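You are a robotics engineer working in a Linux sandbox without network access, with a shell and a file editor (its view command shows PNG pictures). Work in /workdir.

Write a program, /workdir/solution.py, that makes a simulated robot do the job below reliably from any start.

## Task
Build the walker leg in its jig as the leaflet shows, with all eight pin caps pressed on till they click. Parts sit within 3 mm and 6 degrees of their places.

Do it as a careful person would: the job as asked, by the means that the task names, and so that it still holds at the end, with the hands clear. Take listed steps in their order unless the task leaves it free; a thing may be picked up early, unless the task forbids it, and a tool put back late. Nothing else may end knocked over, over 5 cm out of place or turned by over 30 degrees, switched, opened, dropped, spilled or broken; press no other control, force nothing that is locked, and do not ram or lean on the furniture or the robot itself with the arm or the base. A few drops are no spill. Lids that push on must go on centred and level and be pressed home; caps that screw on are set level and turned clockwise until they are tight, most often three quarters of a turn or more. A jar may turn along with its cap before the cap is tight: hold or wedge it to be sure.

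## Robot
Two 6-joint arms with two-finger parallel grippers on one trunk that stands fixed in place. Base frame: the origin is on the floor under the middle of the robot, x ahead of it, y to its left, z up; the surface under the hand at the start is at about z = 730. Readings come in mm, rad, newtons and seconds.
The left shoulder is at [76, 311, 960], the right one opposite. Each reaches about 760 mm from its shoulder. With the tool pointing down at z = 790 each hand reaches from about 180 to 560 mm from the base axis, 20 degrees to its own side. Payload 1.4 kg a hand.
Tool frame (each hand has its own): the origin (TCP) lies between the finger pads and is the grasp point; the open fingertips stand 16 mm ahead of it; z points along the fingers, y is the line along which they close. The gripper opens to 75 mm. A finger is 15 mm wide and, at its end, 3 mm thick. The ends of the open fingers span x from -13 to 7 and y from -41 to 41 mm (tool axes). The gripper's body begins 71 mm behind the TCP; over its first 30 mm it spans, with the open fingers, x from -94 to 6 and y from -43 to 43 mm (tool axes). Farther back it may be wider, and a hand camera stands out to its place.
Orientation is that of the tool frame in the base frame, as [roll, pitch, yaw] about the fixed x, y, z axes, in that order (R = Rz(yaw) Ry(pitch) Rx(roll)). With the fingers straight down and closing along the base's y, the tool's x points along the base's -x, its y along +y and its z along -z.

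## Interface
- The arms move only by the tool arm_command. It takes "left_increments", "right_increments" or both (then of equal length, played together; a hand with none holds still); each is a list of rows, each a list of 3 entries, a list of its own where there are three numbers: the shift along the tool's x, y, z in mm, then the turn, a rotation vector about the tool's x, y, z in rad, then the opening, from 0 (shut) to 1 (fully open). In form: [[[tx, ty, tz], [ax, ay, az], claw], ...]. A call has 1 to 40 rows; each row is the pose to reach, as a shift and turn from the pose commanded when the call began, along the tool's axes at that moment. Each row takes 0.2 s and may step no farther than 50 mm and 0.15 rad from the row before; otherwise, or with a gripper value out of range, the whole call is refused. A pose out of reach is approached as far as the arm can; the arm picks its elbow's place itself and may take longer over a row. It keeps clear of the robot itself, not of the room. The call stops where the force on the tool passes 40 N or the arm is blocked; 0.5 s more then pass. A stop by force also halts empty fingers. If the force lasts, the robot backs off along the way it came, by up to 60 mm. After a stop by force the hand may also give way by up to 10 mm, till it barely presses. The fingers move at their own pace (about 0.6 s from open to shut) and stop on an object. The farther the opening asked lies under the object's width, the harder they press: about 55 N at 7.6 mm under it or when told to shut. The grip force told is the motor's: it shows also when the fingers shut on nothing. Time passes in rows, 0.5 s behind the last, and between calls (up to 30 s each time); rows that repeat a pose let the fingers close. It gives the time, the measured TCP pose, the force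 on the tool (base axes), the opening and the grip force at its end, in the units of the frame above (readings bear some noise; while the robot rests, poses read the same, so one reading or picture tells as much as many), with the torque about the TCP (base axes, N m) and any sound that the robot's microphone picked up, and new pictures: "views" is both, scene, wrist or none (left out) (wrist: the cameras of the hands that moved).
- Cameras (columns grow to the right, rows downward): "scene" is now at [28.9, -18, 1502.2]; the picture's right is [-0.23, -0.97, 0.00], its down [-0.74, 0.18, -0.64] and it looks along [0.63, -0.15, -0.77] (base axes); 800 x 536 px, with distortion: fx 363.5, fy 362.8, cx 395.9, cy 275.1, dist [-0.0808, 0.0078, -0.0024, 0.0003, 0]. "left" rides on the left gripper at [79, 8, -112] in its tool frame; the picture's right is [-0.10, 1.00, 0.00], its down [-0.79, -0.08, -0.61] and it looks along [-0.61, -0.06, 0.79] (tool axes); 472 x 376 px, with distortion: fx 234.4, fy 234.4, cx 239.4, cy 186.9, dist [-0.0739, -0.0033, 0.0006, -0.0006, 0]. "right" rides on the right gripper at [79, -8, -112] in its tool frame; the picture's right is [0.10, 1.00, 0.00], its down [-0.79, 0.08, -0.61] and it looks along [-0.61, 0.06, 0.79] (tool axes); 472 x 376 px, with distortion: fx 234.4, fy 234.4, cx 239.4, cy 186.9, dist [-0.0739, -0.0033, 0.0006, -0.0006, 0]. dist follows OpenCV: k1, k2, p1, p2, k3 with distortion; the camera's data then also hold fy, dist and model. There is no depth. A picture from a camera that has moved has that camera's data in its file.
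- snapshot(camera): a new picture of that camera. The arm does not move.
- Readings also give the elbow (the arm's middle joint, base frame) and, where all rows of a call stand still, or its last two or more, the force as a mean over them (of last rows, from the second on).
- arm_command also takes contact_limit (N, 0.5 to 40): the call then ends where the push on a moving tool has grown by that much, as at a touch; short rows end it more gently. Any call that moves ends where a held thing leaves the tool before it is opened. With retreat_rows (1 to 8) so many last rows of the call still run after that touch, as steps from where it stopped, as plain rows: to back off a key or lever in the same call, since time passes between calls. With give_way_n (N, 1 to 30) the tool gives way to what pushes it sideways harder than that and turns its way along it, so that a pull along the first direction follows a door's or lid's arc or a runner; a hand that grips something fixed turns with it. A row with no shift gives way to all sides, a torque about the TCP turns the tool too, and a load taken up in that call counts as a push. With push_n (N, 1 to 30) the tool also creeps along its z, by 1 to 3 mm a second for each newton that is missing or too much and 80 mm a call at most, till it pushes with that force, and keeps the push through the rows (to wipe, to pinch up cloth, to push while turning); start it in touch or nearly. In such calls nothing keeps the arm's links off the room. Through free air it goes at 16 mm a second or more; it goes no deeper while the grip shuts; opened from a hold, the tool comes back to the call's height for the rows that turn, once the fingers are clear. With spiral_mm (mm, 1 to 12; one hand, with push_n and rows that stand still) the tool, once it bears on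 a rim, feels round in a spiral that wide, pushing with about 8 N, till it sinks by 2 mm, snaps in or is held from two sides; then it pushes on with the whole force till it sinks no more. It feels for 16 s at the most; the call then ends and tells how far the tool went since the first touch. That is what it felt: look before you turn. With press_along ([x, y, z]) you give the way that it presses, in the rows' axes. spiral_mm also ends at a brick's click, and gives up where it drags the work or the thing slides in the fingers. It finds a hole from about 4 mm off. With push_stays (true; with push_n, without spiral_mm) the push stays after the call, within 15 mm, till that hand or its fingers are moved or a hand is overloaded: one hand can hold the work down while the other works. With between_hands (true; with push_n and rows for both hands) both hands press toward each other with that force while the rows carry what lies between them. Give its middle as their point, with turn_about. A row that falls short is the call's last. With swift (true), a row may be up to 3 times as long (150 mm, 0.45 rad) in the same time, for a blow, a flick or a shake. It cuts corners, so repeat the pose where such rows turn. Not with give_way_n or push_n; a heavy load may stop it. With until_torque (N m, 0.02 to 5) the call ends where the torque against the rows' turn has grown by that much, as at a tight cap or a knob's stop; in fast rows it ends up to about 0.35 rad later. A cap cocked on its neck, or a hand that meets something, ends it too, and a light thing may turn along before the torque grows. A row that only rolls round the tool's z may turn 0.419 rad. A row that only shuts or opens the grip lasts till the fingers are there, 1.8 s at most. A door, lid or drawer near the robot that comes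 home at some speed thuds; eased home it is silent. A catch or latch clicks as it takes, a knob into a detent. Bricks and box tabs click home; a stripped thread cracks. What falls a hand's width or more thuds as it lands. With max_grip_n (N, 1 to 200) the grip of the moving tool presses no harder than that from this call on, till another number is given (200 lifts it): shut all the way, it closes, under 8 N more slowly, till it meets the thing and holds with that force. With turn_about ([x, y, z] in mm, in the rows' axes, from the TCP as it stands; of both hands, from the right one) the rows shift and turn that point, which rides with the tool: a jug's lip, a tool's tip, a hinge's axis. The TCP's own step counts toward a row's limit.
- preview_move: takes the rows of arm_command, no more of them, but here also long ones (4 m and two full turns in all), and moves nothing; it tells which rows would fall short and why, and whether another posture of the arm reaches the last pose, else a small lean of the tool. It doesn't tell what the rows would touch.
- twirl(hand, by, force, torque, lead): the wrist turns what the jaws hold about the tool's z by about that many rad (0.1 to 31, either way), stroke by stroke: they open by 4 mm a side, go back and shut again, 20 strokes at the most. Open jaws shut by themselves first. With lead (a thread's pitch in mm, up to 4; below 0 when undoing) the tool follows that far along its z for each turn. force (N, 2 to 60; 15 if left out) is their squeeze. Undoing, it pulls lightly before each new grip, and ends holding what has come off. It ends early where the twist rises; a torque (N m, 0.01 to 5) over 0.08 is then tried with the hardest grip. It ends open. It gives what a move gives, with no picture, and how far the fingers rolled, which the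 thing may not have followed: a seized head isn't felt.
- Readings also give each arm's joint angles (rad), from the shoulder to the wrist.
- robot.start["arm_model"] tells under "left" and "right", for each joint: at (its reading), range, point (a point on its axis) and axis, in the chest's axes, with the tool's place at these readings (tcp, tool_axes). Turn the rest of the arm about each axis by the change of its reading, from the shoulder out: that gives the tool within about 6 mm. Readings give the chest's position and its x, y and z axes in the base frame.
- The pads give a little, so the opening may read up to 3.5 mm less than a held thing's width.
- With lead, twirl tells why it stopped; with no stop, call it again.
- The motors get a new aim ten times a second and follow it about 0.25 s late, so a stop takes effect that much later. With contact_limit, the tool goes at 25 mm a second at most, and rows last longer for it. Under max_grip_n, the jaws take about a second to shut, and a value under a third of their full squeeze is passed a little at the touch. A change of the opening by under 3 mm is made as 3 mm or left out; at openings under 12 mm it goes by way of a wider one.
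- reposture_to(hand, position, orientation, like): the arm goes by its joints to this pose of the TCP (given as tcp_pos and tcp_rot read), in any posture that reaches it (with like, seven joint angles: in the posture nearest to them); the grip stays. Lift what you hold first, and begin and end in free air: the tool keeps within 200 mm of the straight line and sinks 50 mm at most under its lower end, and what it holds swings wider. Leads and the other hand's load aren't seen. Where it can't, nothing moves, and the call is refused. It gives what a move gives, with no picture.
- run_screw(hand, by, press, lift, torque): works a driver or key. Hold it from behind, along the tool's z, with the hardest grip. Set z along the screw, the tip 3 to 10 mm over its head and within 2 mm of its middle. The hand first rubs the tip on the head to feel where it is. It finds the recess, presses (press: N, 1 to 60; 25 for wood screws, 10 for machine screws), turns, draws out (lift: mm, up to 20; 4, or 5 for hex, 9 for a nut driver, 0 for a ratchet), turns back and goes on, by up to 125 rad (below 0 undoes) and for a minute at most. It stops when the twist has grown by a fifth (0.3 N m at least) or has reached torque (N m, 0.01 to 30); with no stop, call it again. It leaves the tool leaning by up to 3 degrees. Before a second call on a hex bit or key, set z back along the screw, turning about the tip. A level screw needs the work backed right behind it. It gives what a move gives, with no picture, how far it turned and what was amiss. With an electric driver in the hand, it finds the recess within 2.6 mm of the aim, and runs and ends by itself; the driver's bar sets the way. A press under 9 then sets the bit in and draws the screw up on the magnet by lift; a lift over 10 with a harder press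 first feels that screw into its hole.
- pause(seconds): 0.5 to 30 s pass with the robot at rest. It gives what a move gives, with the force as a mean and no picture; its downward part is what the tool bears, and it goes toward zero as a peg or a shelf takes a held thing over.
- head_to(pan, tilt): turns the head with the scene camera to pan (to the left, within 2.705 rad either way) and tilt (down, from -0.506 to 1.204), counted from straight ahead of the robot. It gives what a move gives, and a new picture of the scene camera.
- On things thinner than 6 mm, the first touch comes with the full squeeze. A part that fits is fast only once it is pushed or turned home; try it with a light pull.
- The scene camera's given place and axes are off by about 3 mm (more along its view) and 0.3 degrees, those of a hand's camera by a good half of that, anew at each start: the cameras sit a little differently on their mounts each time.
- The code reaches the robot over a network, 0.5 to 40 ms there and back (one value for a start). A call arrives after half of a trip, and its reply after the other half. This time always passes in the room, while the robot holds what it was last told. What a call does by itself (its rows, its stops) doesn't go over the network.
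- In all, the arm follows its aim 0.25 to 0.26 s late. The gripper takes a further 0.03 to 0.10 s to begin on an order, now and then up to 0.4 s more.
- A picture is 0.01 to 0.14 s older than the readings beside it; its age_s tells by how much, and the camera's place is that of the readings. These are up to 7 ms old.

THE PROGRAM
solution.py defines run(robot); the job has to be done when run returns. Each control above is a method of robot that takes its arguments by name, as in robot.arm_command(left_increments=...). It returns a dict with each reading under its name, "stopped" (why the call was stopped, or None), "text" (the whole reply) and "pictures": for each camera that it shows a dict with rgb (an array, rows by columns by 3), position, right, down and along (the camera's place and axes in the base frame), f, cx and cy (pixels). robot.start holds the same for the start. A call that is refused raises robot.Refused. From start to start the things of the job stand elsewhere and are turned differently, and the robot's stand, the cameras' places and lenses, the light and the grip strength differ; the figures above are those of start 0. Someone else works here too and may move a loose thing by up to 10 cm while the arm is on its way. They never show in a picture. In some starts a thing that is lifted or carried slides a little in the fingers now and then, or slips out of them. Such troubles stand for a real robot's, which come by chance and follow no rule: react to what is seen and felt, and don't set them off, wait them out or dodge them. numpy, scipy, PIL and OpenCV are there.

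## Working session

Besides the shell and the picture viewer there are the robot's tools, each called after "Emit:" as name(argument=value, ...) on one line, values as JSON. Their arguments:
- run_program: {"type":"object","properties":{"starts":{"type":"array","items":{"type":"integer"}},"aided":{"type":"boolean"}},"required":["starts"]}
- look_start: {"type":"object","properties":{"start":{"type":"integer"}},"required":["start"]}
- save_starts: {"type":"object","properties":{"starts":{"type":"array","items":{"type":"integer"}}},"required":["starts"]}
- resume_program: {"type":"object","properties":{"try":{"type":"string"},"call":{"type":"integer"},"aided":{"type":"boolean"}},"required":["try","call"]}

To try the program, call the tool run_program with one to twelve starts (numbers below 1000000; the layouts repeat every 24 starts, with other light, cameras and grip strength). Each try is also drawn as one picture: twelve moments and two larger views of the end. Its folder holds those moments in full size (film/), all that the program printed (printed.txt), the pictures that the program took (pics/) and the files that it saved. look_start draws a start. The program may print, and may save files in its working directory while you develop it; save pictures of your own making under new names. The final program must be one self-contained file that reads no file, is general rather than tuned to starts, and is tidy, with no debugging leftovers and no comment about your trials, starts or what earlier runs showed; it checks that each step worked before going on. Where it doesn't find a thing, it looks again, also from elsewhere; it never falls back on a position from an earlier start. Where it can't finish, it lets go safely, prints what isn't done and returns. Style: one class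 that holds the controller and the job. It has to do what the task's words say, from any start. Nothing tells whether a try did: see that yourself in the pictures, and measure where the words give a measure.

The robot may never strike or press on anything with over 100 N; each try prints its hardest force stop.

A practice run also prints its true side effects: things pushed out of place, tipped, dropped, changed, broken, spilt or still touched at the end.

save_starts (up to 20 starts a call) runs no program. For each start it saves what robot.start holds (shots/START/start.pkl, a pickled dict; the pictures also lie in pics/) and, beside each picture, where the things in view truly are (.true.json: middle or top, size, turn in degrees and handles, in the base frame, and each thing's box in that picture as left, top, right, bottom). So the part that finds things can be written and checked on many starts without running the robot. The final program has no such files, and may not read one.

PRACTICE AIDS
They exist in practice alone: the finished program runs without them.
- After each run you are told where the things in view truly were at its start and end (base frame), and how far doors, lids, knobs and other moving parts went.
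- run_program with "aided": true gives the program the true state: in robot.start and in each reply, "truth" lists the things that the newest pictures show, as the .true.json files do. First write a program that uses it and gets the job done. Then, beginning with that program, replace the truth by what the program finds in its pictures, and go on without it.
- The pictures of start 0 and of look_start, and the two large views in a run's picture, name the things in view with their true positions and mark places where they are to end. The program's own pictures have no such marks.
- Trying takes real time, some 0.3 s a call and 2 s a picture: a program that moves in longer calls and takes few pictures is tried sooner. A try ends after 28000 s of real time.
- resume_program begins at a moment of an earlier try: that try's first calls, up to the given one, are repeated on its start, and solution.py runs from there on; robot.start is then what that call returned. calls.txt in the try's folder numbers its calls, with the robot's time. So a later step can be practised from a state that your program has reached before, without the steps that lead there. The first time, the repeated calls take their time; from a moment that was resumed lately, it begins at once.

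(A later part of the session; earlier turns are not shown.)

```bash
cd /workdir && cat src/10_geo.py src/20_shapes.py
```

```text
"""Builds the walker leg in its jig: blocks, sole, links and pin caps, in the leaflet's order.

Lengths are in mm, angles in rad. Poses are 4 x 4 matrices in the base frame unless said otherwise.
"""
from types import SimpleNamespace as Record

import cv2
import numpy as np
from scipy.spatial.transform import Rotation

X, Y, Z = np.eye(3)
TABLE, BOARD = 730.0, 742.0
BOARD_SIZE, JIG_SIZE = np.array([700.0, 320.0]), np.array([300.0, 118.0])


# ---------------------------------------------------------------- rigid motions

def rot(v):
    return cv2.Rodrigues(np.asarray(v, float))[0]


def about(axis, angle):
    """Rotations about a coordinate axis (0, 1, 2), for one angle or an array of them."""
    R = np.zeros(np.shape(angle) + (3, 3))
    i, j = (axis + 1) % 3, (axis + 2) % 3
    R[..., axis, axis] = 1
    R[..., i, i] = R[..., j, j] = np.cos(angle)
    R[..., j, i] = np.sin(angle)
    R[..., i, j] = -R[..., j, i]
    return R


def pose(p=(0, 0, 0), R=np.eye(3)):
    T = np.zeros(np.broadcast_shapes(np.shape(p)[:-1], np.shape(R)[:-2]) + (4, 4))
    T[..., :3, :3], T[..., :3, 3], T[..., 3, 3] = R, p, 1
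    return T


def inv(T):
    R = np.swapaxes(T[..., :3, :3], -1, -2)
    return pose(-(R @ T[..., :3, 3:])[..., 0], R)


def apply(T, points):
    """Points (n x 3) moved by one pose or by each of many."""
    return np.asarray(points, float) @ np.swapaxes(T[..., :3, :3], -1, -2) + T[..., None, :3, 3]


def shifted(T, d):
    return pose(T[..., :3, 3] + d, T[..., :3, :3])


def nudged(T, d):
    """T shifted by d[:3] and turned about its own origin by d[3:], both in the outer axes."""
    return pose(T[:3, 3] + d[:3], rot(d[3:]) @ T[:3, :3])


def gap(A, B):
    """The nudge that takes A to B."""
    return np.r_[B[:3, 3] - A[:3, 3], Rotation.from_matrix(B[:3, :3] @ A[:3, :3].T).as_rotvec()]


def norm(v):
    return np.linalg.norm(v, axis=-1)


def unit(v):
    return v / np.maximum(norm(v), 1e-9)[..., None]


def grid(*axes):
    return np.stack(np.meshgrid(*axes, indexing='ij'), -1).reshape(-1, len(axes))


# ---------------------------------------------------------------- the arm

LIMITS = np.array([[-2.583, -1.535, 0.4, -1.535, 0.035, -2.059], [3.019, 2.059, 2.95, 1.535, 3.106, 2.059]])
WRIST = np.array([-44, 0, -166.3])
UPPER_ARM, FOREARM = 264.0, np.hypot(245, 60)
STICTION = np.array([2.3, 9.0, 7.0, 6.0, 4.5, 3.5]) * 1e-3
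STIFFNESS = np.array([80, 80, 80, 11, 12, 12.0])
SHOULDER_PLAY = 2.5e-3
OPEN = 75.0


def shoulder(side):
    return np.array([60, 300 * side, 960.0])


def chain(side, q):
    """The tool's pose for six joint angles, and a point on each joint's axis and that axis."""
    q = np.moveaxis(q, -1, 0)
    steps = (((0, 0, 0), 2, -side, q[0]), ((20, 0, 0), 1, 1, q[1]), ((0, 0, UPPER_ARM), 1, 1, q[2] - np.pi / 2),
             ((245, 0, 60), 1, 1, q[3]), ((74, 0, 0), 2, side, q[4] - np.pi / 2), ((0, 0, 0), 0, -side, q[5]))
    p, R, points, axes = shoulder(side), np.eye(3), [], []
    for offset, axis, sense, angle in steps:
        p = p + R @ np.array(offset, float)
        R = R @ about(axis, sense * angle)
        points.append(p)
        axes.append(sense * R[..., axis])
    R = R @ about(1, np.pi / 2)
    return pose(p - R @ WRIST, R), points, axes


def forward(side, q):
    return chain(side, q)[0]


def inverse(side, T):
    """Joint angles for tool poses; where a pose is too far, those of the stretched arm."""
    w = T[..., :3, 3] + T[..., :3, :3] @ WRIST - shoulder(side)
    heading = np.arctan2(w[..., 1], w[..., 0])
    R = about(2, -heading) @ T[..., :3, :3]
    swing, dip = np.arcsin(np.clip(R[..., 1, 2], -1, 1)), np.arctan2(-R[..., 2, 2], R[..., 0, 2])
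    x = np.swapaxes(about(1, dip) @ about(2, swing), -1, -2) @ R[..., :1]
    out, up = norm(w[..., :2]) - 20 - 74 * np.cos(dip), w[..., 2] + 74 * np.sin(dip)
    d = np.clip(np.hypot(out, up), 20, UPPER_ARM + FOREARM - 0.01)
    lift = np.arctan2(out, up) - np.arccos((UPPER_ARM ** 2 + d * d - FOREARM ** 2) / (2 * UPPER_ARM * d))
    bend = np.arccos((d * d - UPPER_ARM ** 2 - FOREARM ** 2) / (2 * UPPER_ARM * FOREARM)) + np.arctan2(60, 245)
    return np.stack([-side * heading, lift, bend, dip - lift - bend + np.pi / 2, np.pi / 2 + side * swing,
                     -side * np.arctan2(x[..., 1, 0], -x[..., 2, 0])], -1)


def gravity(side, q):
    """Rough torque of the arm's weight on each joint, in tens of N m."""
    T, points, axes = chain(side, q)
    centres = [(points[j] + points[j + 1]) / 2 for j in (1, 2, 3)] + [points[4] + 75 * T[:3, 2]]
    loads = list(zip(centres, (13.7, 9.8, 4.4, 9.8), (1, 2, 3, 5)))
    return np.array([sum(w * (a[1] * (c - p)[0] - a[0] * (c - p)[1]) for c, w, last in loads if j <= last)
                     for j, (p, a) in enumerate(zip(points, axes))]) / 1e4


def leverage(side, q, point):
    """The joints' torques, in N m, for each newton that the tool exerts at a point."""
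    _, points, axes = chain(side, q)
    return np.cross(axes, point - np.array(points)) / 1000


def reach_margin(q):
    return np.minimum(q - LIMITS[0], LIMITS[1] - q).min(-1)


def slant(side, T):
    """A nudge for each mm of height over T that keeps all joints turning one way, so that their friction stays the same."""
    ways = np.c_[np.tile(unit(Z - T[2, 1] * T[:3, 1]), (27, 1)), 1.2e-3 * grid(*[(-1, 0, 1)] * 3)]
    near, far = (inverse(side, np.array([nudged(T, height * way) for way in ways])) for height in (10, 45))
    steady = (np.abs(near - inverse(side, T)) / STICTION).min(1)
    return ways[(steady + 20 * np.minimum(reach_margin(far) - 0.12, 0)).argmax()]


def tool_turn(heading, pitch=0.0, roll=0.0):
    """Fingers down, the camera on the side opposite the heading; pitch leans the fingers toward the heading."""
    return about(2, heading) @ about(1, -np.asarray(pitch)) @ about(0, roll) @ np.diag([-1.0, 1.0, -1.0])


def trunk_gap(T):
    """Rough room between the hand and the bar that carries the arms."""
    p = apply(T, [(0, 0, 0), (87, 0, -121), (-44, 0, -110), (-94, 0, -70), WRIST])
    return (np.hypot(np.maximum(p[..., 0] - 150, 0), p[..., 2] - 850) - [63, 35, 89, 66, 60]).min(-1)


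# What is estimated of each arm: joint offsets, joint sag under weight, the stand, the camera's mount,
# and a rest of error at the tool that holds only near the present posture.
OFFSET, SAG, STAND, MOUNT, REST = slice(0, 6), slice(6, 12), slice(12, 18), slice(18, 24), slice(24, 30)
ERROR_MEAN = np.r_[np.zeros(6), np.radians([0, 0.4, 0.7, 2, 4, 0]), np.zeros(18)]
ERROR_SPREAD = np.r_[np.radians([1.5, 1.5, 1.5, 3, 3, 3, 1e-3, 0.3, 0.4, 1.2, 2, 1e-3]), 7, 7, 5, np.radians([0.7] * 3),
                     [1.3] * 3, np.radians([0.2] * 3), [0.45] * 3, np.radians([0.12] * 3)]


def stand(side, error):
    return nudged(pose(shoulder(side)), error[STAND]) @ pose(-shoulder(side))


def true_tool(side, q, error, load):
    return nudged(stand(side, error) @ forward(side, q + error[OFFSET] + error[SAG] * load), error[REST])


def joints_for(side, T, error, load=0.0):
    """The joint readings at which the tool truly stands at T."""
    T = pose(T[..., :3, 3] - error[REST][:3], rot(-error[REST][3:]) @ T[..., :3, :3])
    return inverse(side, inv(stand(side, error)) @ T) - error[OFFSET] - error[SAG] * load


# A finger's outline in the tool's x and z, and how thick it is along z.
FINGER = np.array([(7, -71), (7, 16), (-4.5, 16), (-27, -11), (-53, -35), (-75, -48), (-92, -53), (-94, -71)], float)


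def thickness(z):
    return np.interp(z, [-71, -60, -9, 6, 16], [28, 27, 6.5, 3.3, 2])


def along(line, step):
    """Points along a polyline, at most a step apart."""
    return np.vstack([np.linspace(a, b, int(norm(b - a) / step) + 2) for a, b in zip(line, line[1:])])


def fingers(width, outline):
    x, z = outline.T
    return np.vstack([np.c_[x, side * (width / 2 + share * thickness(z)), z] for side in (-1, 1) for share in (0, 1)])


FINGER_END = along(np.array([(7, -20), (7, 16), (-4.5, 16), (-27, -11)]), 4)
FINGER_ROOT = np.vstack([along(np.array([(7, -35), (7, -71)]), 18), along(FINGER[3:], 18)[1:]])
HAND_BODY = np.vstack([grid([-94, -69, -44, -19, 6], [-48, -24, 0, 24, 48], [-71]),
                       grid([74], [-20, 0, 20], [-116]), grid([89], [-20, 0, 20], [-106]),
                       grid([101], [-20, 0, 20], [-122]), grid([30, 55], [0], [-116])])


# ---------------------------------------------------------------- shapes

def circle(x, y, r, n=24):
    a = np.arange(n) * 2 * np.pi / n
    return np.c_[x + 1.004 * r * np.cos(a), y + 1.004 * r * np.sin(a)]


def outline(*corners):
    """A polygon; a corner given with a third number is rounded with that radius."""
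    points = []
    for i, corner in enumerate(corners):
        p = np.array(corner[:2], float)
        if len(corner) == 2:
            points.append(p)
            continue
        a, b = unit(corners[i - 1][:2] - p), unit(corners[(i + 1) % len(corners)][:2] - p)
        points += [p + corner[2] * (a * (1 - np.sin(t)) + b * (1 - np.cos(t))) for t in np.linspace(0, np.pi / 2, 6)]
    return np.array(points)


def rounded(x, y, r):
    return outline((-x, -y, r), (x, -y, r), (x, y, r), (-x, y, r))


def chamfered(x, y, c):
    return outline((c - x, -y), (x, -y), (x, y), (c - x, y), (-x, y - c), (-x, c - y))


def shape(prisms, marks=(), step=2.0, tone=0):
    """Edge samples of a body made of prisms (rings, bottom, top, weight) with drawn marks (ring, height).

    The first ring of a prism is its outside, the others are holes. With tone, the top is known to be
    darker than the floors of the holes and brighter than the walls.
    """
    rows = []

    def edge(a, b, left, right, sharp, weight, tones=(0, 0)):
        length = norm(b - a)
        n = max(1, int(length / step + 0.37))
        rows.extend(np.r_[a + u * (b - a), (b - a) / length, left, right, sharp, weight * min(1, length / n / step), tones]
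                    for u in (np.arange(n) + 0.5) / n)

    for rings, bottom, top, weight in prisms:
        for hole, ring in enumerate(rings if weight else ()):
            ends = np.roll(ring, -1, 0)
            normals = np.cross(np.c_[unit(ends - ring), np.zeros(len(ring))], Z)
            for a, b, n, before in zip(ring, ends, normals, np.roll(normals, 1, 0)):
                edge(np.r_[a, top], np.r_[b, top], n, Z, True, weight, (-tone, tone * (hole > 0)))
                edge(np.r_[a, bottom], np.r_[b, bottom], n, -Z, True, weight, (tone, 0))
                edge(np.r_[a, bottom], np.r_[a, top], n, before, n @ before < 0.85, weight)
    for ring, z in marks:
        for a, b in zip(ring, np.roll(ring, -1, 0)):
            edge(np.r_[a, z], np.r_[b, z], Z, Z, True, 1)
    A = np.array(rows)
    walls = [(np.vstack(rings), np.vstack([np.roll(r, -1, 0) for r in rings]), bottom, top) for rings, bottom, top, _ in prisms]
    corners = [np.vstack([np.c_[rings[0], np.full(len(rings[0]), z)] for z in (bottom, top)]) for rings, bottom, top, _ in prisms]
    return Record(points=A[:, :3], tangents=A[:, 3:6], left=A[:, 6:9], right=A[:, 9:12], sharp=A[:, 12] > 0,
                  weights=A[:, 13], tones=A[:, 14:], walls=walls, corners=corners, hull=np.vstack(corners))


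def block(ring, pins, marks=()):
    return shape([([ring], 0, 16, 1)] + [([circle(x, y, 3, 16)], 16, 30.7, 0.4) for x, y in pins], marks)


def link(span):
    a = np.linspace(-np.pi / 2, np.pi / 2, 11)
    end = np.c_[span / 2 + 7 * np.cos(a), 7 * np.sin(a)]
    return shape([([np.vstack([end, -end])] + [circle(x, 0, 3.5, 16)[::-1] for x in (-span / 2, span / 2)], 0, 8, 1)])


# The leg as the leaflet shows it, in the jig's frame.
POCKET_FLOOR, JIG_TOP, BLOCK_TOP, LINK_TOP, PIN_TOP = 13.0, 18.0, 29.0, 37.0, 45.0
SEATS = {'hip': (-102.5, -11), 'knee': (-4, 15), 'foot': (106, 1.5), 'sole': (126, 2)}
PINS = {'hip': [(13.5, -17), (13.5, 17)], 'knee': [(-15, -17), (-15, 17), (15, -17), (15, 17)],
        'foot': [(-9, -29.5), (-9, 4.5)]}
FOOT_POCKET = outline((85.5, -38.5, 3), (125.7, -38.5), (125.7, -40.9), (135.9, -40.9), (135.9, 44.9), (125.7, 44.9),
                      (125.7, 41.5), (118.7, 41.5), (108.1, 16.5), (85.5, 16.5, 3))
POCKETS = [chamfered(25, 27.5, 9.3) + SEATS['hip'], rounded(26.5, 27.5, 6.7) + SEATS['knee'], FOOT_POCKET]
SHAPES = {
    'board': shape([([rounded(*BOARD_SIZE / 2, 1)], TABLE - BOARD, 0, 1)], step=5),
    'jig': shape([([rounded(150, 59, 6)] + [ring[::-1] for ring in POCKETS], POCKET_FLOOR, JIG_TOP, 1),
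                  ([rounded(150, 59, 6)], 0, POCKET_FLOOR, 0)], step=3, tone=1),
    'hip': block(chamfered(24.5, 27, 9), PINS['hip'], [(circle(-9.5, 0, 8), 16)]),
    'knee': block(rounded(26, 27, 6), PINS['knee'], [(circle(0, 0, 8), 16)]),
    'foot': block(outline((-20, -39.5, 3), (20, -39.5, 3), (20, -19.3), (10.6, -23.05), (10.6, -1.95), (20, -5.7),
                          (20, 39.5), (13, 39.5), (2.3, 14.5), (-20, 14.5, 3)), PINS['foot']),
    'sole': shape([([outline((0.4, -42), (9, -42, 2), (9, 42, 2), (0.4, 42), (0.4, -7), (-9, -3), (-9, -23), (0.4, -19))], 0, 16, 1)]),
    'thigh': link(np.hypot(70, 26)),
    'shin': link(np.hypot(86, 26)),
    'cap': shape([([circle(0, 0, 6.8)], 0, 11.3, 1)], step=1.0),
}
```

```bash
cd /workdir && cat src/30_vision.py src/40_plan.py
```

```text
# ---------------------------------------------------------------- fitting shapes to pictures

SIGHT = unit(np.array([-0.36, 0, 0.93]))  # a line of sight that passes the fingers, in the tool's axes


def heightened(rgb):
    """The picture with more contrast between grey and green, for dark parts differ from the board in little else."""
    green = cv2.GaussianBlur(np.float32(rgb) @ np.float32([-0.5, 1, -0.5]), (0, 0), 0.6)
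    return rgb + np.clip(green, -6, 26)[..., None] * np.float32([-0.6, 1.2, -0.6])


def make_view(picture):
    """A picture with its camera's data; 'free' marks the pixels that may be used."""
    U, _, V = np.linalg.svd(np.c_[picture['right'], picture['down'], picture['along']])
    rgb = np.ascontiguousarray(picture['rgb'], np.uint8)
    free = np.zeros(rgb.shape[:2], bool)
    free[3:-3, 3:-3] = True
    return Record(rgb=rgb, image=heightened(rgb), free=free, T=pose(picture['position'], U @ V), maps=None,
                  f=np.array([picture['f'], picture.get('fy', picture['f'])]), c=np.array([picture['cx'], picture['cy']]),
                  dist=np.array(picture.get('dist', np.zeros(5)), float))


def project(view, points):
    p = (points - view.T[:3, 3]) @ view.T[:3, :3]
    x, y = np.moveaxis(np.clip(p[..., :2] / np.maximum(p[..., 2:], 1e-3), -5, 5), -1, 0)
    r = np.minimum(x * x + y * y, 2.2)
    k1, k2, p1, p2, k3 = view.dist
    g = 1 + r * (k1 + r * (k2 + r * k3))
    return np.stack([x * g + 2 * p1 * x * y + p2 * (r + 2 * x * x), y * g + p1 * (r + 2 * y * y) + 2 * p2 * x * y], -1) * view.f + view.c


def rays(view, pixels):
    K = np.array([[view.f[0], 0, view.c[0]], [0, view.f[1], view.c[1]], [0, 0, 1]])
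    a = cv2.undistortPoints(np.asarray(pixels, float).reshape(-1, 1, 2), K, view.dist)[:, 0]
    return unit(np.c_[a, np.ones(len(a))]) @ view.T[:3, :3].T


def on_plane(view, pixels, z):
    d = rays(view, pixels)
    return view.T[:3, 3] + d * ((z - view.T[2, 3]) / np.minimum(d[:, 2], -0.02))[:, None]


def at(image, pixels):
    """The image's values at the nearest pixels."""
    u, v = np.moveaxis(np.round(pixels).astype(int), -1, 0)
    return image[np.clip(v, 0, image.shape[0] - 1), np.clip(u, 0, image.shape[1] - 1)]


def fill(image, polygon, value=1):
    cv2.fillPoly(image, [np.round(np.clip(polygon, -4000, 4000) * 16).astype(np.int32)], value, shift=4)


def convex(points):
    return cv2.convexHull(np.asarray(points, np.float32))[:, 0]


def disc(radius):
    return cv2.getStructuringElement(cv2.MORPH_ELLIPSE, (2 * radius + 1, 2 * radius + 1))


def mask_hand(view, tool, width, margin):
    """Takes the fingers and the gripper's body out of a hand camera's free pixels."""
    mask = np.zeros(view.free.shape, np.uint8)
    for side in (0, 1):
        for (x0, z0), (x1, z1) in zip(FINGER[2:], FINGER[3:]):
            piece = fingers(width, np.array([(7, z0), (x0, z0), (x1, z1), (7, z1)])).reshape(2, -1, 3)[side]
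            fill(mask, convex(project(view, apply(tool, piece))))
    fill(mask, convex(project(view, apply(tool, grid([-94, 7], [-66, 0, 66], [-66, -150])))))
    view.free &= cv2.dilate(mask, disc(margin)) == 0


def hidden(body, points, eye):
    """Which of the points the body hides from the eye (all in the body's frame)."""
    far = norm(eye - points)
    D = (eye - points) / far[:, None]
    rise = np.where(np.abs(D[:, 2]) < 1e-6, 1e-6, D[:, 2])
    out = np.zeros(len(points), bool)
    for A, B, bottom, top in body.walls:
        t0, t1 = (bottom + 0.05 - points[:, 2]) / rise, (top - 0.05 - points[:, 2]) / rise
        enter, leave = np.maximum(np.minimum(t0, t1), 0.6), np.minimum(np.maximum(t0, t1), far)
        c = (A.min(0) + A.max(0)) / 2
        miss = np.abs(D[:, 0] * (c[1] - points[:, 1]) - D[:, 1] * (c[0] - points[:, 0]))
        k = np.flatnonzero((leave > enter) & (miss <= norm(A - c).max() * norm(D[:, :2])) & ~out)
        if not len(k):
            continue
        p, d = points[k, :2], D[k, :2]
        n = np.c_[-d[:, 1], d[:, 0]]
        a, b = (n @ ends.T - (n * p).sum(1)[:, None] for ends in (A, B))
        i, j = np.nonzero((a > 0) != (b > 0))
        crossing = A[j] + (B[j] - A[j]) * (a[i, j] / (a[i, j] - b[i, j]))[:, None]
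        t = ((crossing - p[i]) * d[i]).sum(1) / (d[i] ** 2).sum(1)
        before = np.bincount(i, t < enter[k][i], len(k))
        within = np.bincount(i, (t >= enter[k][i]) & (t <= leave[k][i]), len(k))
        out[k] = (before % 2 == 1) | (within > 0)
    return out


def seen_edges(view, bodies, others=()):
    """The edge samples of the bodies, each a (shape, pose), that the camera sees past them and the others."""
    rows = []
    for body, T in bodies:
        to_eye = apply(inv(T), [view.T[:3, 3]]) - body.points
        left, right = (body.left * to_eye).sum(1) > 0, (body.right * to_eye).sum(1) > 0
        k = (left != right) | (left & right & body.sharp)
        rows.append(np.c_[apply(T, body.points[k]), body.tangents[k] @ T[:3, :3].T, body.weights[k],
                          np.where(left[k], body.tones[k, 0], body.tones[k, 1])])
    edges = np.vstack(rows)
    edges = edges[((edges[:, :3] - view.T[:3, 3]) @ view.T[:3, 2] > 20) & at(view.free, project(view, edges[:, :3]))]
    for body, T in [*bodies, *others]:
        edges = edges[~hidden(body, apply(inv(T), edges[:, :3]), apply(inv(T), [view.T[:3, 3]])[0])]
    return edges


def trace(view, edges, motion):
    """Moved edge samples: their places, pixels, normals in the picture and weights."""
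    points = apply(motion, edges[:, :3])
    pixels = project(view, points)
    t = project(view, points + 0.1 * edges[:, 3:6] @ motion[:3, :3].T) - pixels
    return points, pixels, unit(np.c_[-t[:, 1], t[:, 0]]), edges[:, 6] * np.minimum(1, 15 * norm(t))


def find_edges(view, pixels, normals, reach, tones):
    """Offset along the normal and strength of the likeliest edge near each pixel."""
    s = np.arange(-np.ceil(reach) - 2, np.ceil(reach) + 2.1, 0.5)
    line = (pixels[:, None] + s[:, None] * normals[:, None]).astype(np.float32)
    aside = np.c_[normals[:, 1], -normals[:, 0]].astype(np.float32)[:, None]
    profile = sum(cv2.remap(view.image, line + a * aside, None, cv2.INTER_CUBIC, borderMode=cv2.BORDER_REPLICATE) for a in (-1, 0, 1)) / 3
    slope = (profile[:, 3:] + profile[:, 2:-1] / 2 - profile[:, 1:-2] / 2 - profile[:, :-3]) / 1.75
    g, s = norm(slope), (s[3:] + s[:-3]) / 2
    peak = (g[:, 1:-1] >= g[:, :-2]) & (g[:, 1:-1] > g[:, 2:]) & (slope[:, 1:-1].sum(2) * tones[:, None] >= 0)
    score = peak * np.sqrt(np.maximum(g[:, 1:-1] - 3, 0)) * np.exp(-0.5 * (s[1:-1] / (0.7 * reach)) ** 2)
    i, j = np.arange(len(g)), score.argmax(1) + 1
    offset = s[j] + 0.25 * (g[i, j - 1] - g[i, j + 1]) / np.minimum(g[i, j - 1] - 2 * g[i, j] + g[i, j + 1], -1e-6)
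    before, after = profile[i, j - 1].mean(1), profile[i, j + 4].mean(1)
    offset -= 0.35 * (before - after) / (before + after + 1)  # bright areas bleed into dark ones
    found = score[i, j - 1] > 0
    return offset * found, g[i, j] * found


def belief(shift, turn, axes=np.eye(3)):
    """Information on a nudge, from its spreads along and about the given axes."""
    A = np.kron(np.eye(2), axes)
    return A @ np.diag(np.r_[np.broadcast_to(shift, 3), np.broadcast_to(turn, 3)] ** -2.0) @ A.T


FINE, COARSE = (3, 2, 2, 1.5, 1.5), (8, 6, 5, 4, 3, 2, 2, 1.5, 1.5)


def fit(view, bodies, T, prior, reaches=FINE, others=(), start=None):
    """Fits a rigid group of (shape, pose in the group) to the picture's edges, held to T by the prior.

    Gives the pose, the share of its edges that were found there, their number and the information won.
    """
    expected, T = T, T if start is None else start
    for i, reach in enumerate(reaches):
        if i % 3 == 0:
            edges, back = seen_edges(view, [(body, T @ inner) for body, inner in bodies], others), inv(T)
        if len(edges) < 8:
            return Record(T=T, score=0.0, all_round=0.0, count=0.0, info=prior)
        points, pixels, normals, weights = trace(view, edges, T @ back)
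        offset, strength = find_edges(view, pixels, normals, reach, edges[:, 7])
        G = np.stack([((project(view, points + 0.1 * axis) - pixels) * normals).sum(1) * 10 for axis in (X, Y, Z)], 1)
        J = np.c_[G, np.cross(points - T[:3, 3], G)]
        trust, step, pull = weights * strength ** 2 / (strength ** 2 + 150), np.zeros(6), prior @ gap(T, expected)
        for _ in range(3):
            w = trust / (1 + ((offset - J @ step) / (0.25 * reach)) ** 2)
            info = J.T @ (J * w[:, None]) + prior
            step = np.linalg.solve(info, J.T @ (w * offset) + pull)
        T = nudged(T, step)
    hits = trust * np.exp(-0.5 * ((offset - J @ step) / 0.6) ** 2)
    outward = normals * np.sign((normals * (pixels - pixels.mean(0))).sum(1))[:, None]
    side = np.round(np.arctan2(outward[:, 1], outward[:, 0]) * 3 / np.pi).astype(int) % 6
    evenly = 1 / (np.bincount(side, weights)[side] + 4)
    return Record(T=T, score=hits.sum() / weights.sum(), all_round=hits @ evenly / (weights @ evenly), count=weights.sum(), info=info)


def slide(view, bodies, T, reach):
    """The pose, swung about the camera, whose edges best meet the picture's within so many pixels; and how well."""
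    if view.maps is None:
        smooth = cv2.GaussianBlur(view.image, (0, 0), 0.8)
        gx, gy = cv2.Sobel(smooth, -1, 1, 0) / 8, cv2.Sobel(smooth, -1, 0, 1) / 8
        g = [norm(gx * np.cos(a) + gy * np.sin(a)) for a in np.arange(8) * np.pi / 8]
        g = [np.maximum(g[i] - g[i - 4], 0) ** 2 for i in range(8)]
        view.maps = np.pad([cv2.GaussianBlur(np.float32(e / (e + 60) * view.free), (0, 0), 1.0) for e in g], ((0, 0), (60, 60), (60, 60)))
    edges = seen_edges(view, [(body, T @ inner) for body, inner in bodies])
    if len(edges) < 8:
        return T, 0.0
    _, pixels, normals, weights = trace(view, edges, np.eye(4))
    bins = np.round(np.arctan2(normals[:, 1], normals[:, 0]) * 8 / np.pi).astype(int) % 8
    votes = sum(w * view.maps[b, v - reach:v + reach + 1, u - reach:u + reach + 1]
                for b, (u, v), w in zip(bins, pixels.round().astype(int) + 60, weights))
    middle = np.average(pixels, 0, weights)
    a, b = rays(view, [middle, middle + np.unravel_index(votes.argmax(), votes.shape)[::-1] - reach])
    eye = view.T[:3, 3]
    return pose(eye, rot(np.cross(a, b))) @ pose(-eye) @ T, votes.max() / weights.sum()


# ---------------------------------------------------------------- how the parts can be held and laid down

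PAD = np.array([1.0, 0.0, 11.0])


def inside(body, points, margin):
    """Which points (any array of them, in the body's frame) lie over the margin deep in the body."""
    hit = np.zeros(points.shape[:-1], bool)
    for corners in body.corners:
        plan, bottom, top = np.zeros((480, 480), np.uint8), corners[0, 2], corners[-1, 2]
        fill(plan, corners[:len(corners) // 2, :2] * 4 + 240)
        plan = cv2.erode(plan, disc(round(4 * margin)))
        hit |= (at(plan, points[..., :2] * 4 + 240) > 0) & (points[..., 2] > bottom + margin) & (points[..., 2] < top - margin)
    return hit


def pinches(body, axis, low, high, centre, penalty=0.0):
    """Tool poses in a part's frame that close along an axis on the box from low to high, with a cost for each."""
    low, high, a = np.array(low, float), np.array(high, float), np.eye(3)[axis]
    width = (high - low) @ a
    low, high = low + a * width / 2, high - a * width / 2
    middle, half = (low + high) / 2, (high - low) / 2
    face = middle + grid(*[np.linspace(-h, h, int(min(2 * h, 40)) + 1) for h in half])
    spots = middle + grid(*[np.linspace(-h, h, 2 * int(h / 1.5) + 1) if h < 9.5 else np.linspace(-h, h, 7) * min(0.9, 18 / h) for h in half])
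    base = np.c_[np.cross(a, np.roll(a, 1)), a, np.roll(a, 1)]
    R = np.vstack([about(axis, np.arange(48) * np.pi / 24) @ base @ about(2, flip) for flip in (0, np.pi)])
    G = pose(spots[:, None] - R @ PAD, R).reshape(-1, 4, 4)
    p = apply(inv(G), face)
    touch = (p[..., 2] < 16) & (p[..., 2] > -12) & (p[..., 0] < 7) & (p[..., 0] > -4.5 - 0.85 * (16 - p[..., 2]))
    area = touch.mean(1) * np.prod(np.delete(high - low, axis))
    lever = touch @ face / np.maximum(touch.sum(1), 1)[:, None] - centre
    ample = min(150, 0.75 * np.prod(np.delete(high - low, axis)))
    cost = penalty + 4 * np.maximum(1 - area / ample, 0) ** 2 + (norm(lever - np.outer(lever @ a, a)) / 16) ** 2
    keep = area > 0.25 * ample
    keep[keep] = ~inside(body, apply(G[keep], fingers(width + 1, along(FINGER[:5], 3))), 0.25).any(1)
    return G[keep], np.full(keep.sum(), width), cost[keep]


def resting(body, R):
    """The pose of a body turned by R with its lowest point on the ground and its middle over the origin."""
    p = body.hull @ R.T
    return pose(-np.r_[(p.min(0) + p.max(0))[:2] / 2, p[:, 2].min()], R)


def kind_of(name, centre, boxes, symmetries=(np.eye(3),), lays=(np.eye(3),), sides=(), topples=()):
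    """All that is known of a kind of part.

    boxes: where it can be pinched; lays: the attitudes it may be put down in; sides: others that it may be found in;
    topples: further leans from which it falls into the first of these.
    """
    body, centre = SHAPES[name], np.array(centre, float)
    grasps, widths, costs = (np.concatenate(a) for a in zip(*[pinches(body, *box[:3], centre, *box[3:]) for box in boxes]))
    leans = [(np.eye(3), 0.0)] + [(R, 3.0) for R in topples]
    return Record(name=name, body=body, centre=centre, grasps=grasps, widths=widths, costs=costs,
                  radius=norm(body.hull[:, :2]).max(), rests=[resting(body, R) for R in (*lays, *sides)],
                  symmetries=np.array([pose(centre, R) @ pose(-centre) for R in symmetries]),
                  lays=[(resting(body, lean @ R), resting(body, R), cost) for R in lays for lean, cost in leans])


def catalogue():
    quarter, half, upright = np.pi / 2, np.pi, np.eye(3)
    ends = [about(0, half)] + [about(axis, a) for axis in (0, 1) for a in (-quarter, quarter)]
    tips = [about(axis, a) for axis in (0, 1) for a in (-0.25, 0.25)]
    kinds = [
        kind_of('hip', (0.5, 0, 8), [(0, (-24.5, -17, 0), (24.5, 17, 16)), (1, (-15, -27, 0), (24, 27, 16))], sides=ends, topples=tips),
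        kind_of('knee', (0, 0, 8), [(0, (-26, -20, 0), (26, 20, 16)), (1, (-20, -27, 0), (20, 27, 16))],
                (upright, about(2, half)), sides=ends, topples=tips),
        kind_of('foot', (0, -8, 8), [(0, (-20, -36, 0), (20, -20, 16), 0.3), (0, (-20, -5, 0), (20, 11, 16)),
                                     (1, (-17, -39.5, 0), (1, 14.5, 16))], sides=ends, topples=tips),
        kind_of('sole', (3, -3, 8), [(0, (-9, -22, 0), (9, -4, 16)), (0, (0.4, -2, 0), (9, 24, 16), 0.5),
                                     (1, (-9, -23, 0), (-2, -3, 16), 2), (2, (0.4, -20, 0), (9, 14, 16), 1)],
                lays=(upright, about(1, quarter)), sides=(about(0, half), about(0, -0.21) @ about(1, -quarter)), topples=tips[2:]),
        kind_of('cap', (0, 0, 6), [(1, (-3, -7, 1.5), (3, 7, 12)), (2, (-5, -5, 0), (5, 5, 12), 2)], about(2, np.arange(24) * half / 12),
                lays=(upright, about(1, quarter)), topples=[about(1, a) for a in (-0.3, 0.3)])]
    for name in ('thigh', 'shin'):
        kinds.append(kind_of(name, (0, 0, 4), [(1, (-34, -7, 0), (34, 7, 8)), (2, (-30, -7, 0), (30, 7, 8), 1)],
                             [upright] + [about(axis, half) for axis in range(3)],
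                             sides=(about(0, quarter),), topples=[about(0, a) for a in (-0.85, 0.85)] + tips[2:]))
    return {kind.name: kind for kind in kinds}


# ---------------------------------------------------------------- room for the hand

def relief_pixels(points):
    return points[..., :2] + [0, 750]


def relief_of(patches):
    """Maps of the height of what stands on the table, from (outline, height) patches, with wider and wider margins."""
    heights = np.full((1500, 950), TABLE, np.float32)
    for ring, height in sorted(patches, key=lambda patch: patch[1]):
        fill(heights, relief_pixels(ring), float(height))
    return Record(sharp=cv2.dilate(heights, disc(1)), near=cv2.dilate(heights, disc(4)), blunt=cv2.dilate(heights, np.ones((19, 19), np.uint8)))


def patches_of(body, T):
    if T[2, 2] > 0.995:
        return [(p, p[:, 2].max()) for p in (apply(T, c[len(c) // 2:]) for c in body.corners)]
    return [(convex(p[:, :2]), p[:, 2].max()) for p in (apply(T, c) for c in body.corners)]


def headroom(heights, points):
    ground = at(heights, relief_pixels(points)) if np.ndim(heights) else heights
    return (points[..., 2] - ground).min(-1)


def finger_points(T, width, outline):
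    sides = np.repeat([-0.5, 0.5], 2 * len(outline))[:, None]
    return apply(T, fingers(0, outline)) + sides * (np.minimum(width, OPEN)[..., None] * T[..., :3, 1])[..., None, :]


def hand_room(relief, T, width):
    """Height of the fingertips, and of the rest of the hand, over what lies below them."""
    return (headroom(relief.sharp, finger_points(T, width, FINGER_END)),
            np.minimum(headroom(relief.blunt, finger_points(T, width, FINGER_ROOT)), headroom(relief.blunt, apply(T, HAND_BODY))))


def cramped(relief, T, width):
    """Whether fingertips that are a few mm out of place could land on something."""
    return headroom(relief.near, finger_points(T, width, FINGER_END)) < -1


FLAT = Record(sharp=0.0, near=0.0, blunt=0.0)
TIGHT_PLAY, AMPLE_PLAY = 11.0, 18.0  # by how much more than a part's width the fingers open


def room_cost(relief, T, width, slack=0.0):
    """Cost of the closeness of a hand to the things around while it opens from a width; slack is room that is granted."""
    tips, body = np.minimum(hand_room(relief, T, width), hand_room(relief, T, width + TIGHT_PLAY)) + slack
    cost = (np.maximum(2.5 - tips, 0) / 1.5) ** 2 + (np.maximum(14 - body, 0) / 7) ** 2
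    cost += sum(cramped(relief, shifted(T, slack * Z), width + play) for play in (TIGHT_PLAY, AMPLE_PLAY))
    return np.where((tips > 0.5) & (body > 3.5), cost, np.inf)


def posture_cost(side, error, T, rise, care=1.0):
    """Cost of the postures that tool poses call for, there and so much higher; infinite where there is none."""
    cost = np.full(T.shape[:-2], np.inf)
    down = T[..., 2, 2] < -0.5
    T = T[down]
    q, above = joints_for(side, T, error, TYPICAL_LOAD), joints_for(side, shifted(T, rise * Z), error, TYPICAL_LOAD)
    margin, trunk = np.minimum(reach_margin(q), reach_margin(above) + 0.02), trunk_gap(T)
    price = (care * (2.5 * np.arccos(np.minimum(-T[:, 2, 2], 1)) ** 2 + (np.maximum(1.1 - q[:, 2], 0) / 0.5) ** 2)
             + (np.maximum(0.2 - margin, 0) / 0.12) ** 2 + (np.maximum(35 - trunk, 0) / 20) ** 2 + (np.maximum(q[:, 2] - 2.55, 0) / 0.2) ** 2)
    cost[down] = np.where((margin > 0.035) & (trunk > -5), price, np.inf)
    return cost


TYPICAL_LOAD = np.array([0, 1.05, 0.45, 0.03, 0, 0])
REGRASP_COST = 6.0


def cheapest_of_each_turn(grasps, costs):
    order = np.argsort(costs)[:np.isfinite(costs).sum()]
    return order[np.sort(np.unique(np.round(grasps[order, :3, 1:3].reshape(-1, 6), 3) + 0.0, axis=0, return_index=True)[1])][:40]


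def seats_of_leg():
    """Each part's seat in the jig's frame, in the leaflet's order."""
    seats = [(name, pose((*SEATS[name], POCKET_FLOOR))) for name in ('hip', 'knee', 'foot', 'sole')]
    pins = np.vstack([np.add(PINS[name], SEATS[name]) for name in ('hip', 'knee', 'foot')])
    for name, i in (('thigh', 0), ('thigh', 1), ('shin', 4), ('shin', 5)):
        dx, dy = pins[i + 2] - pins[i]
        seats.append((name, pose((*(pins[i] + pins[i + 2]) / 2, BLOCK_TOP), about(2, np.arctan2(dy, dx)))))
    seats += [('cap', pose((*pin, LINK_TOP))) for pin in pins]
    return [Record(name=name, T=T, filled=False, tried=[]) for name, T in seats]
```

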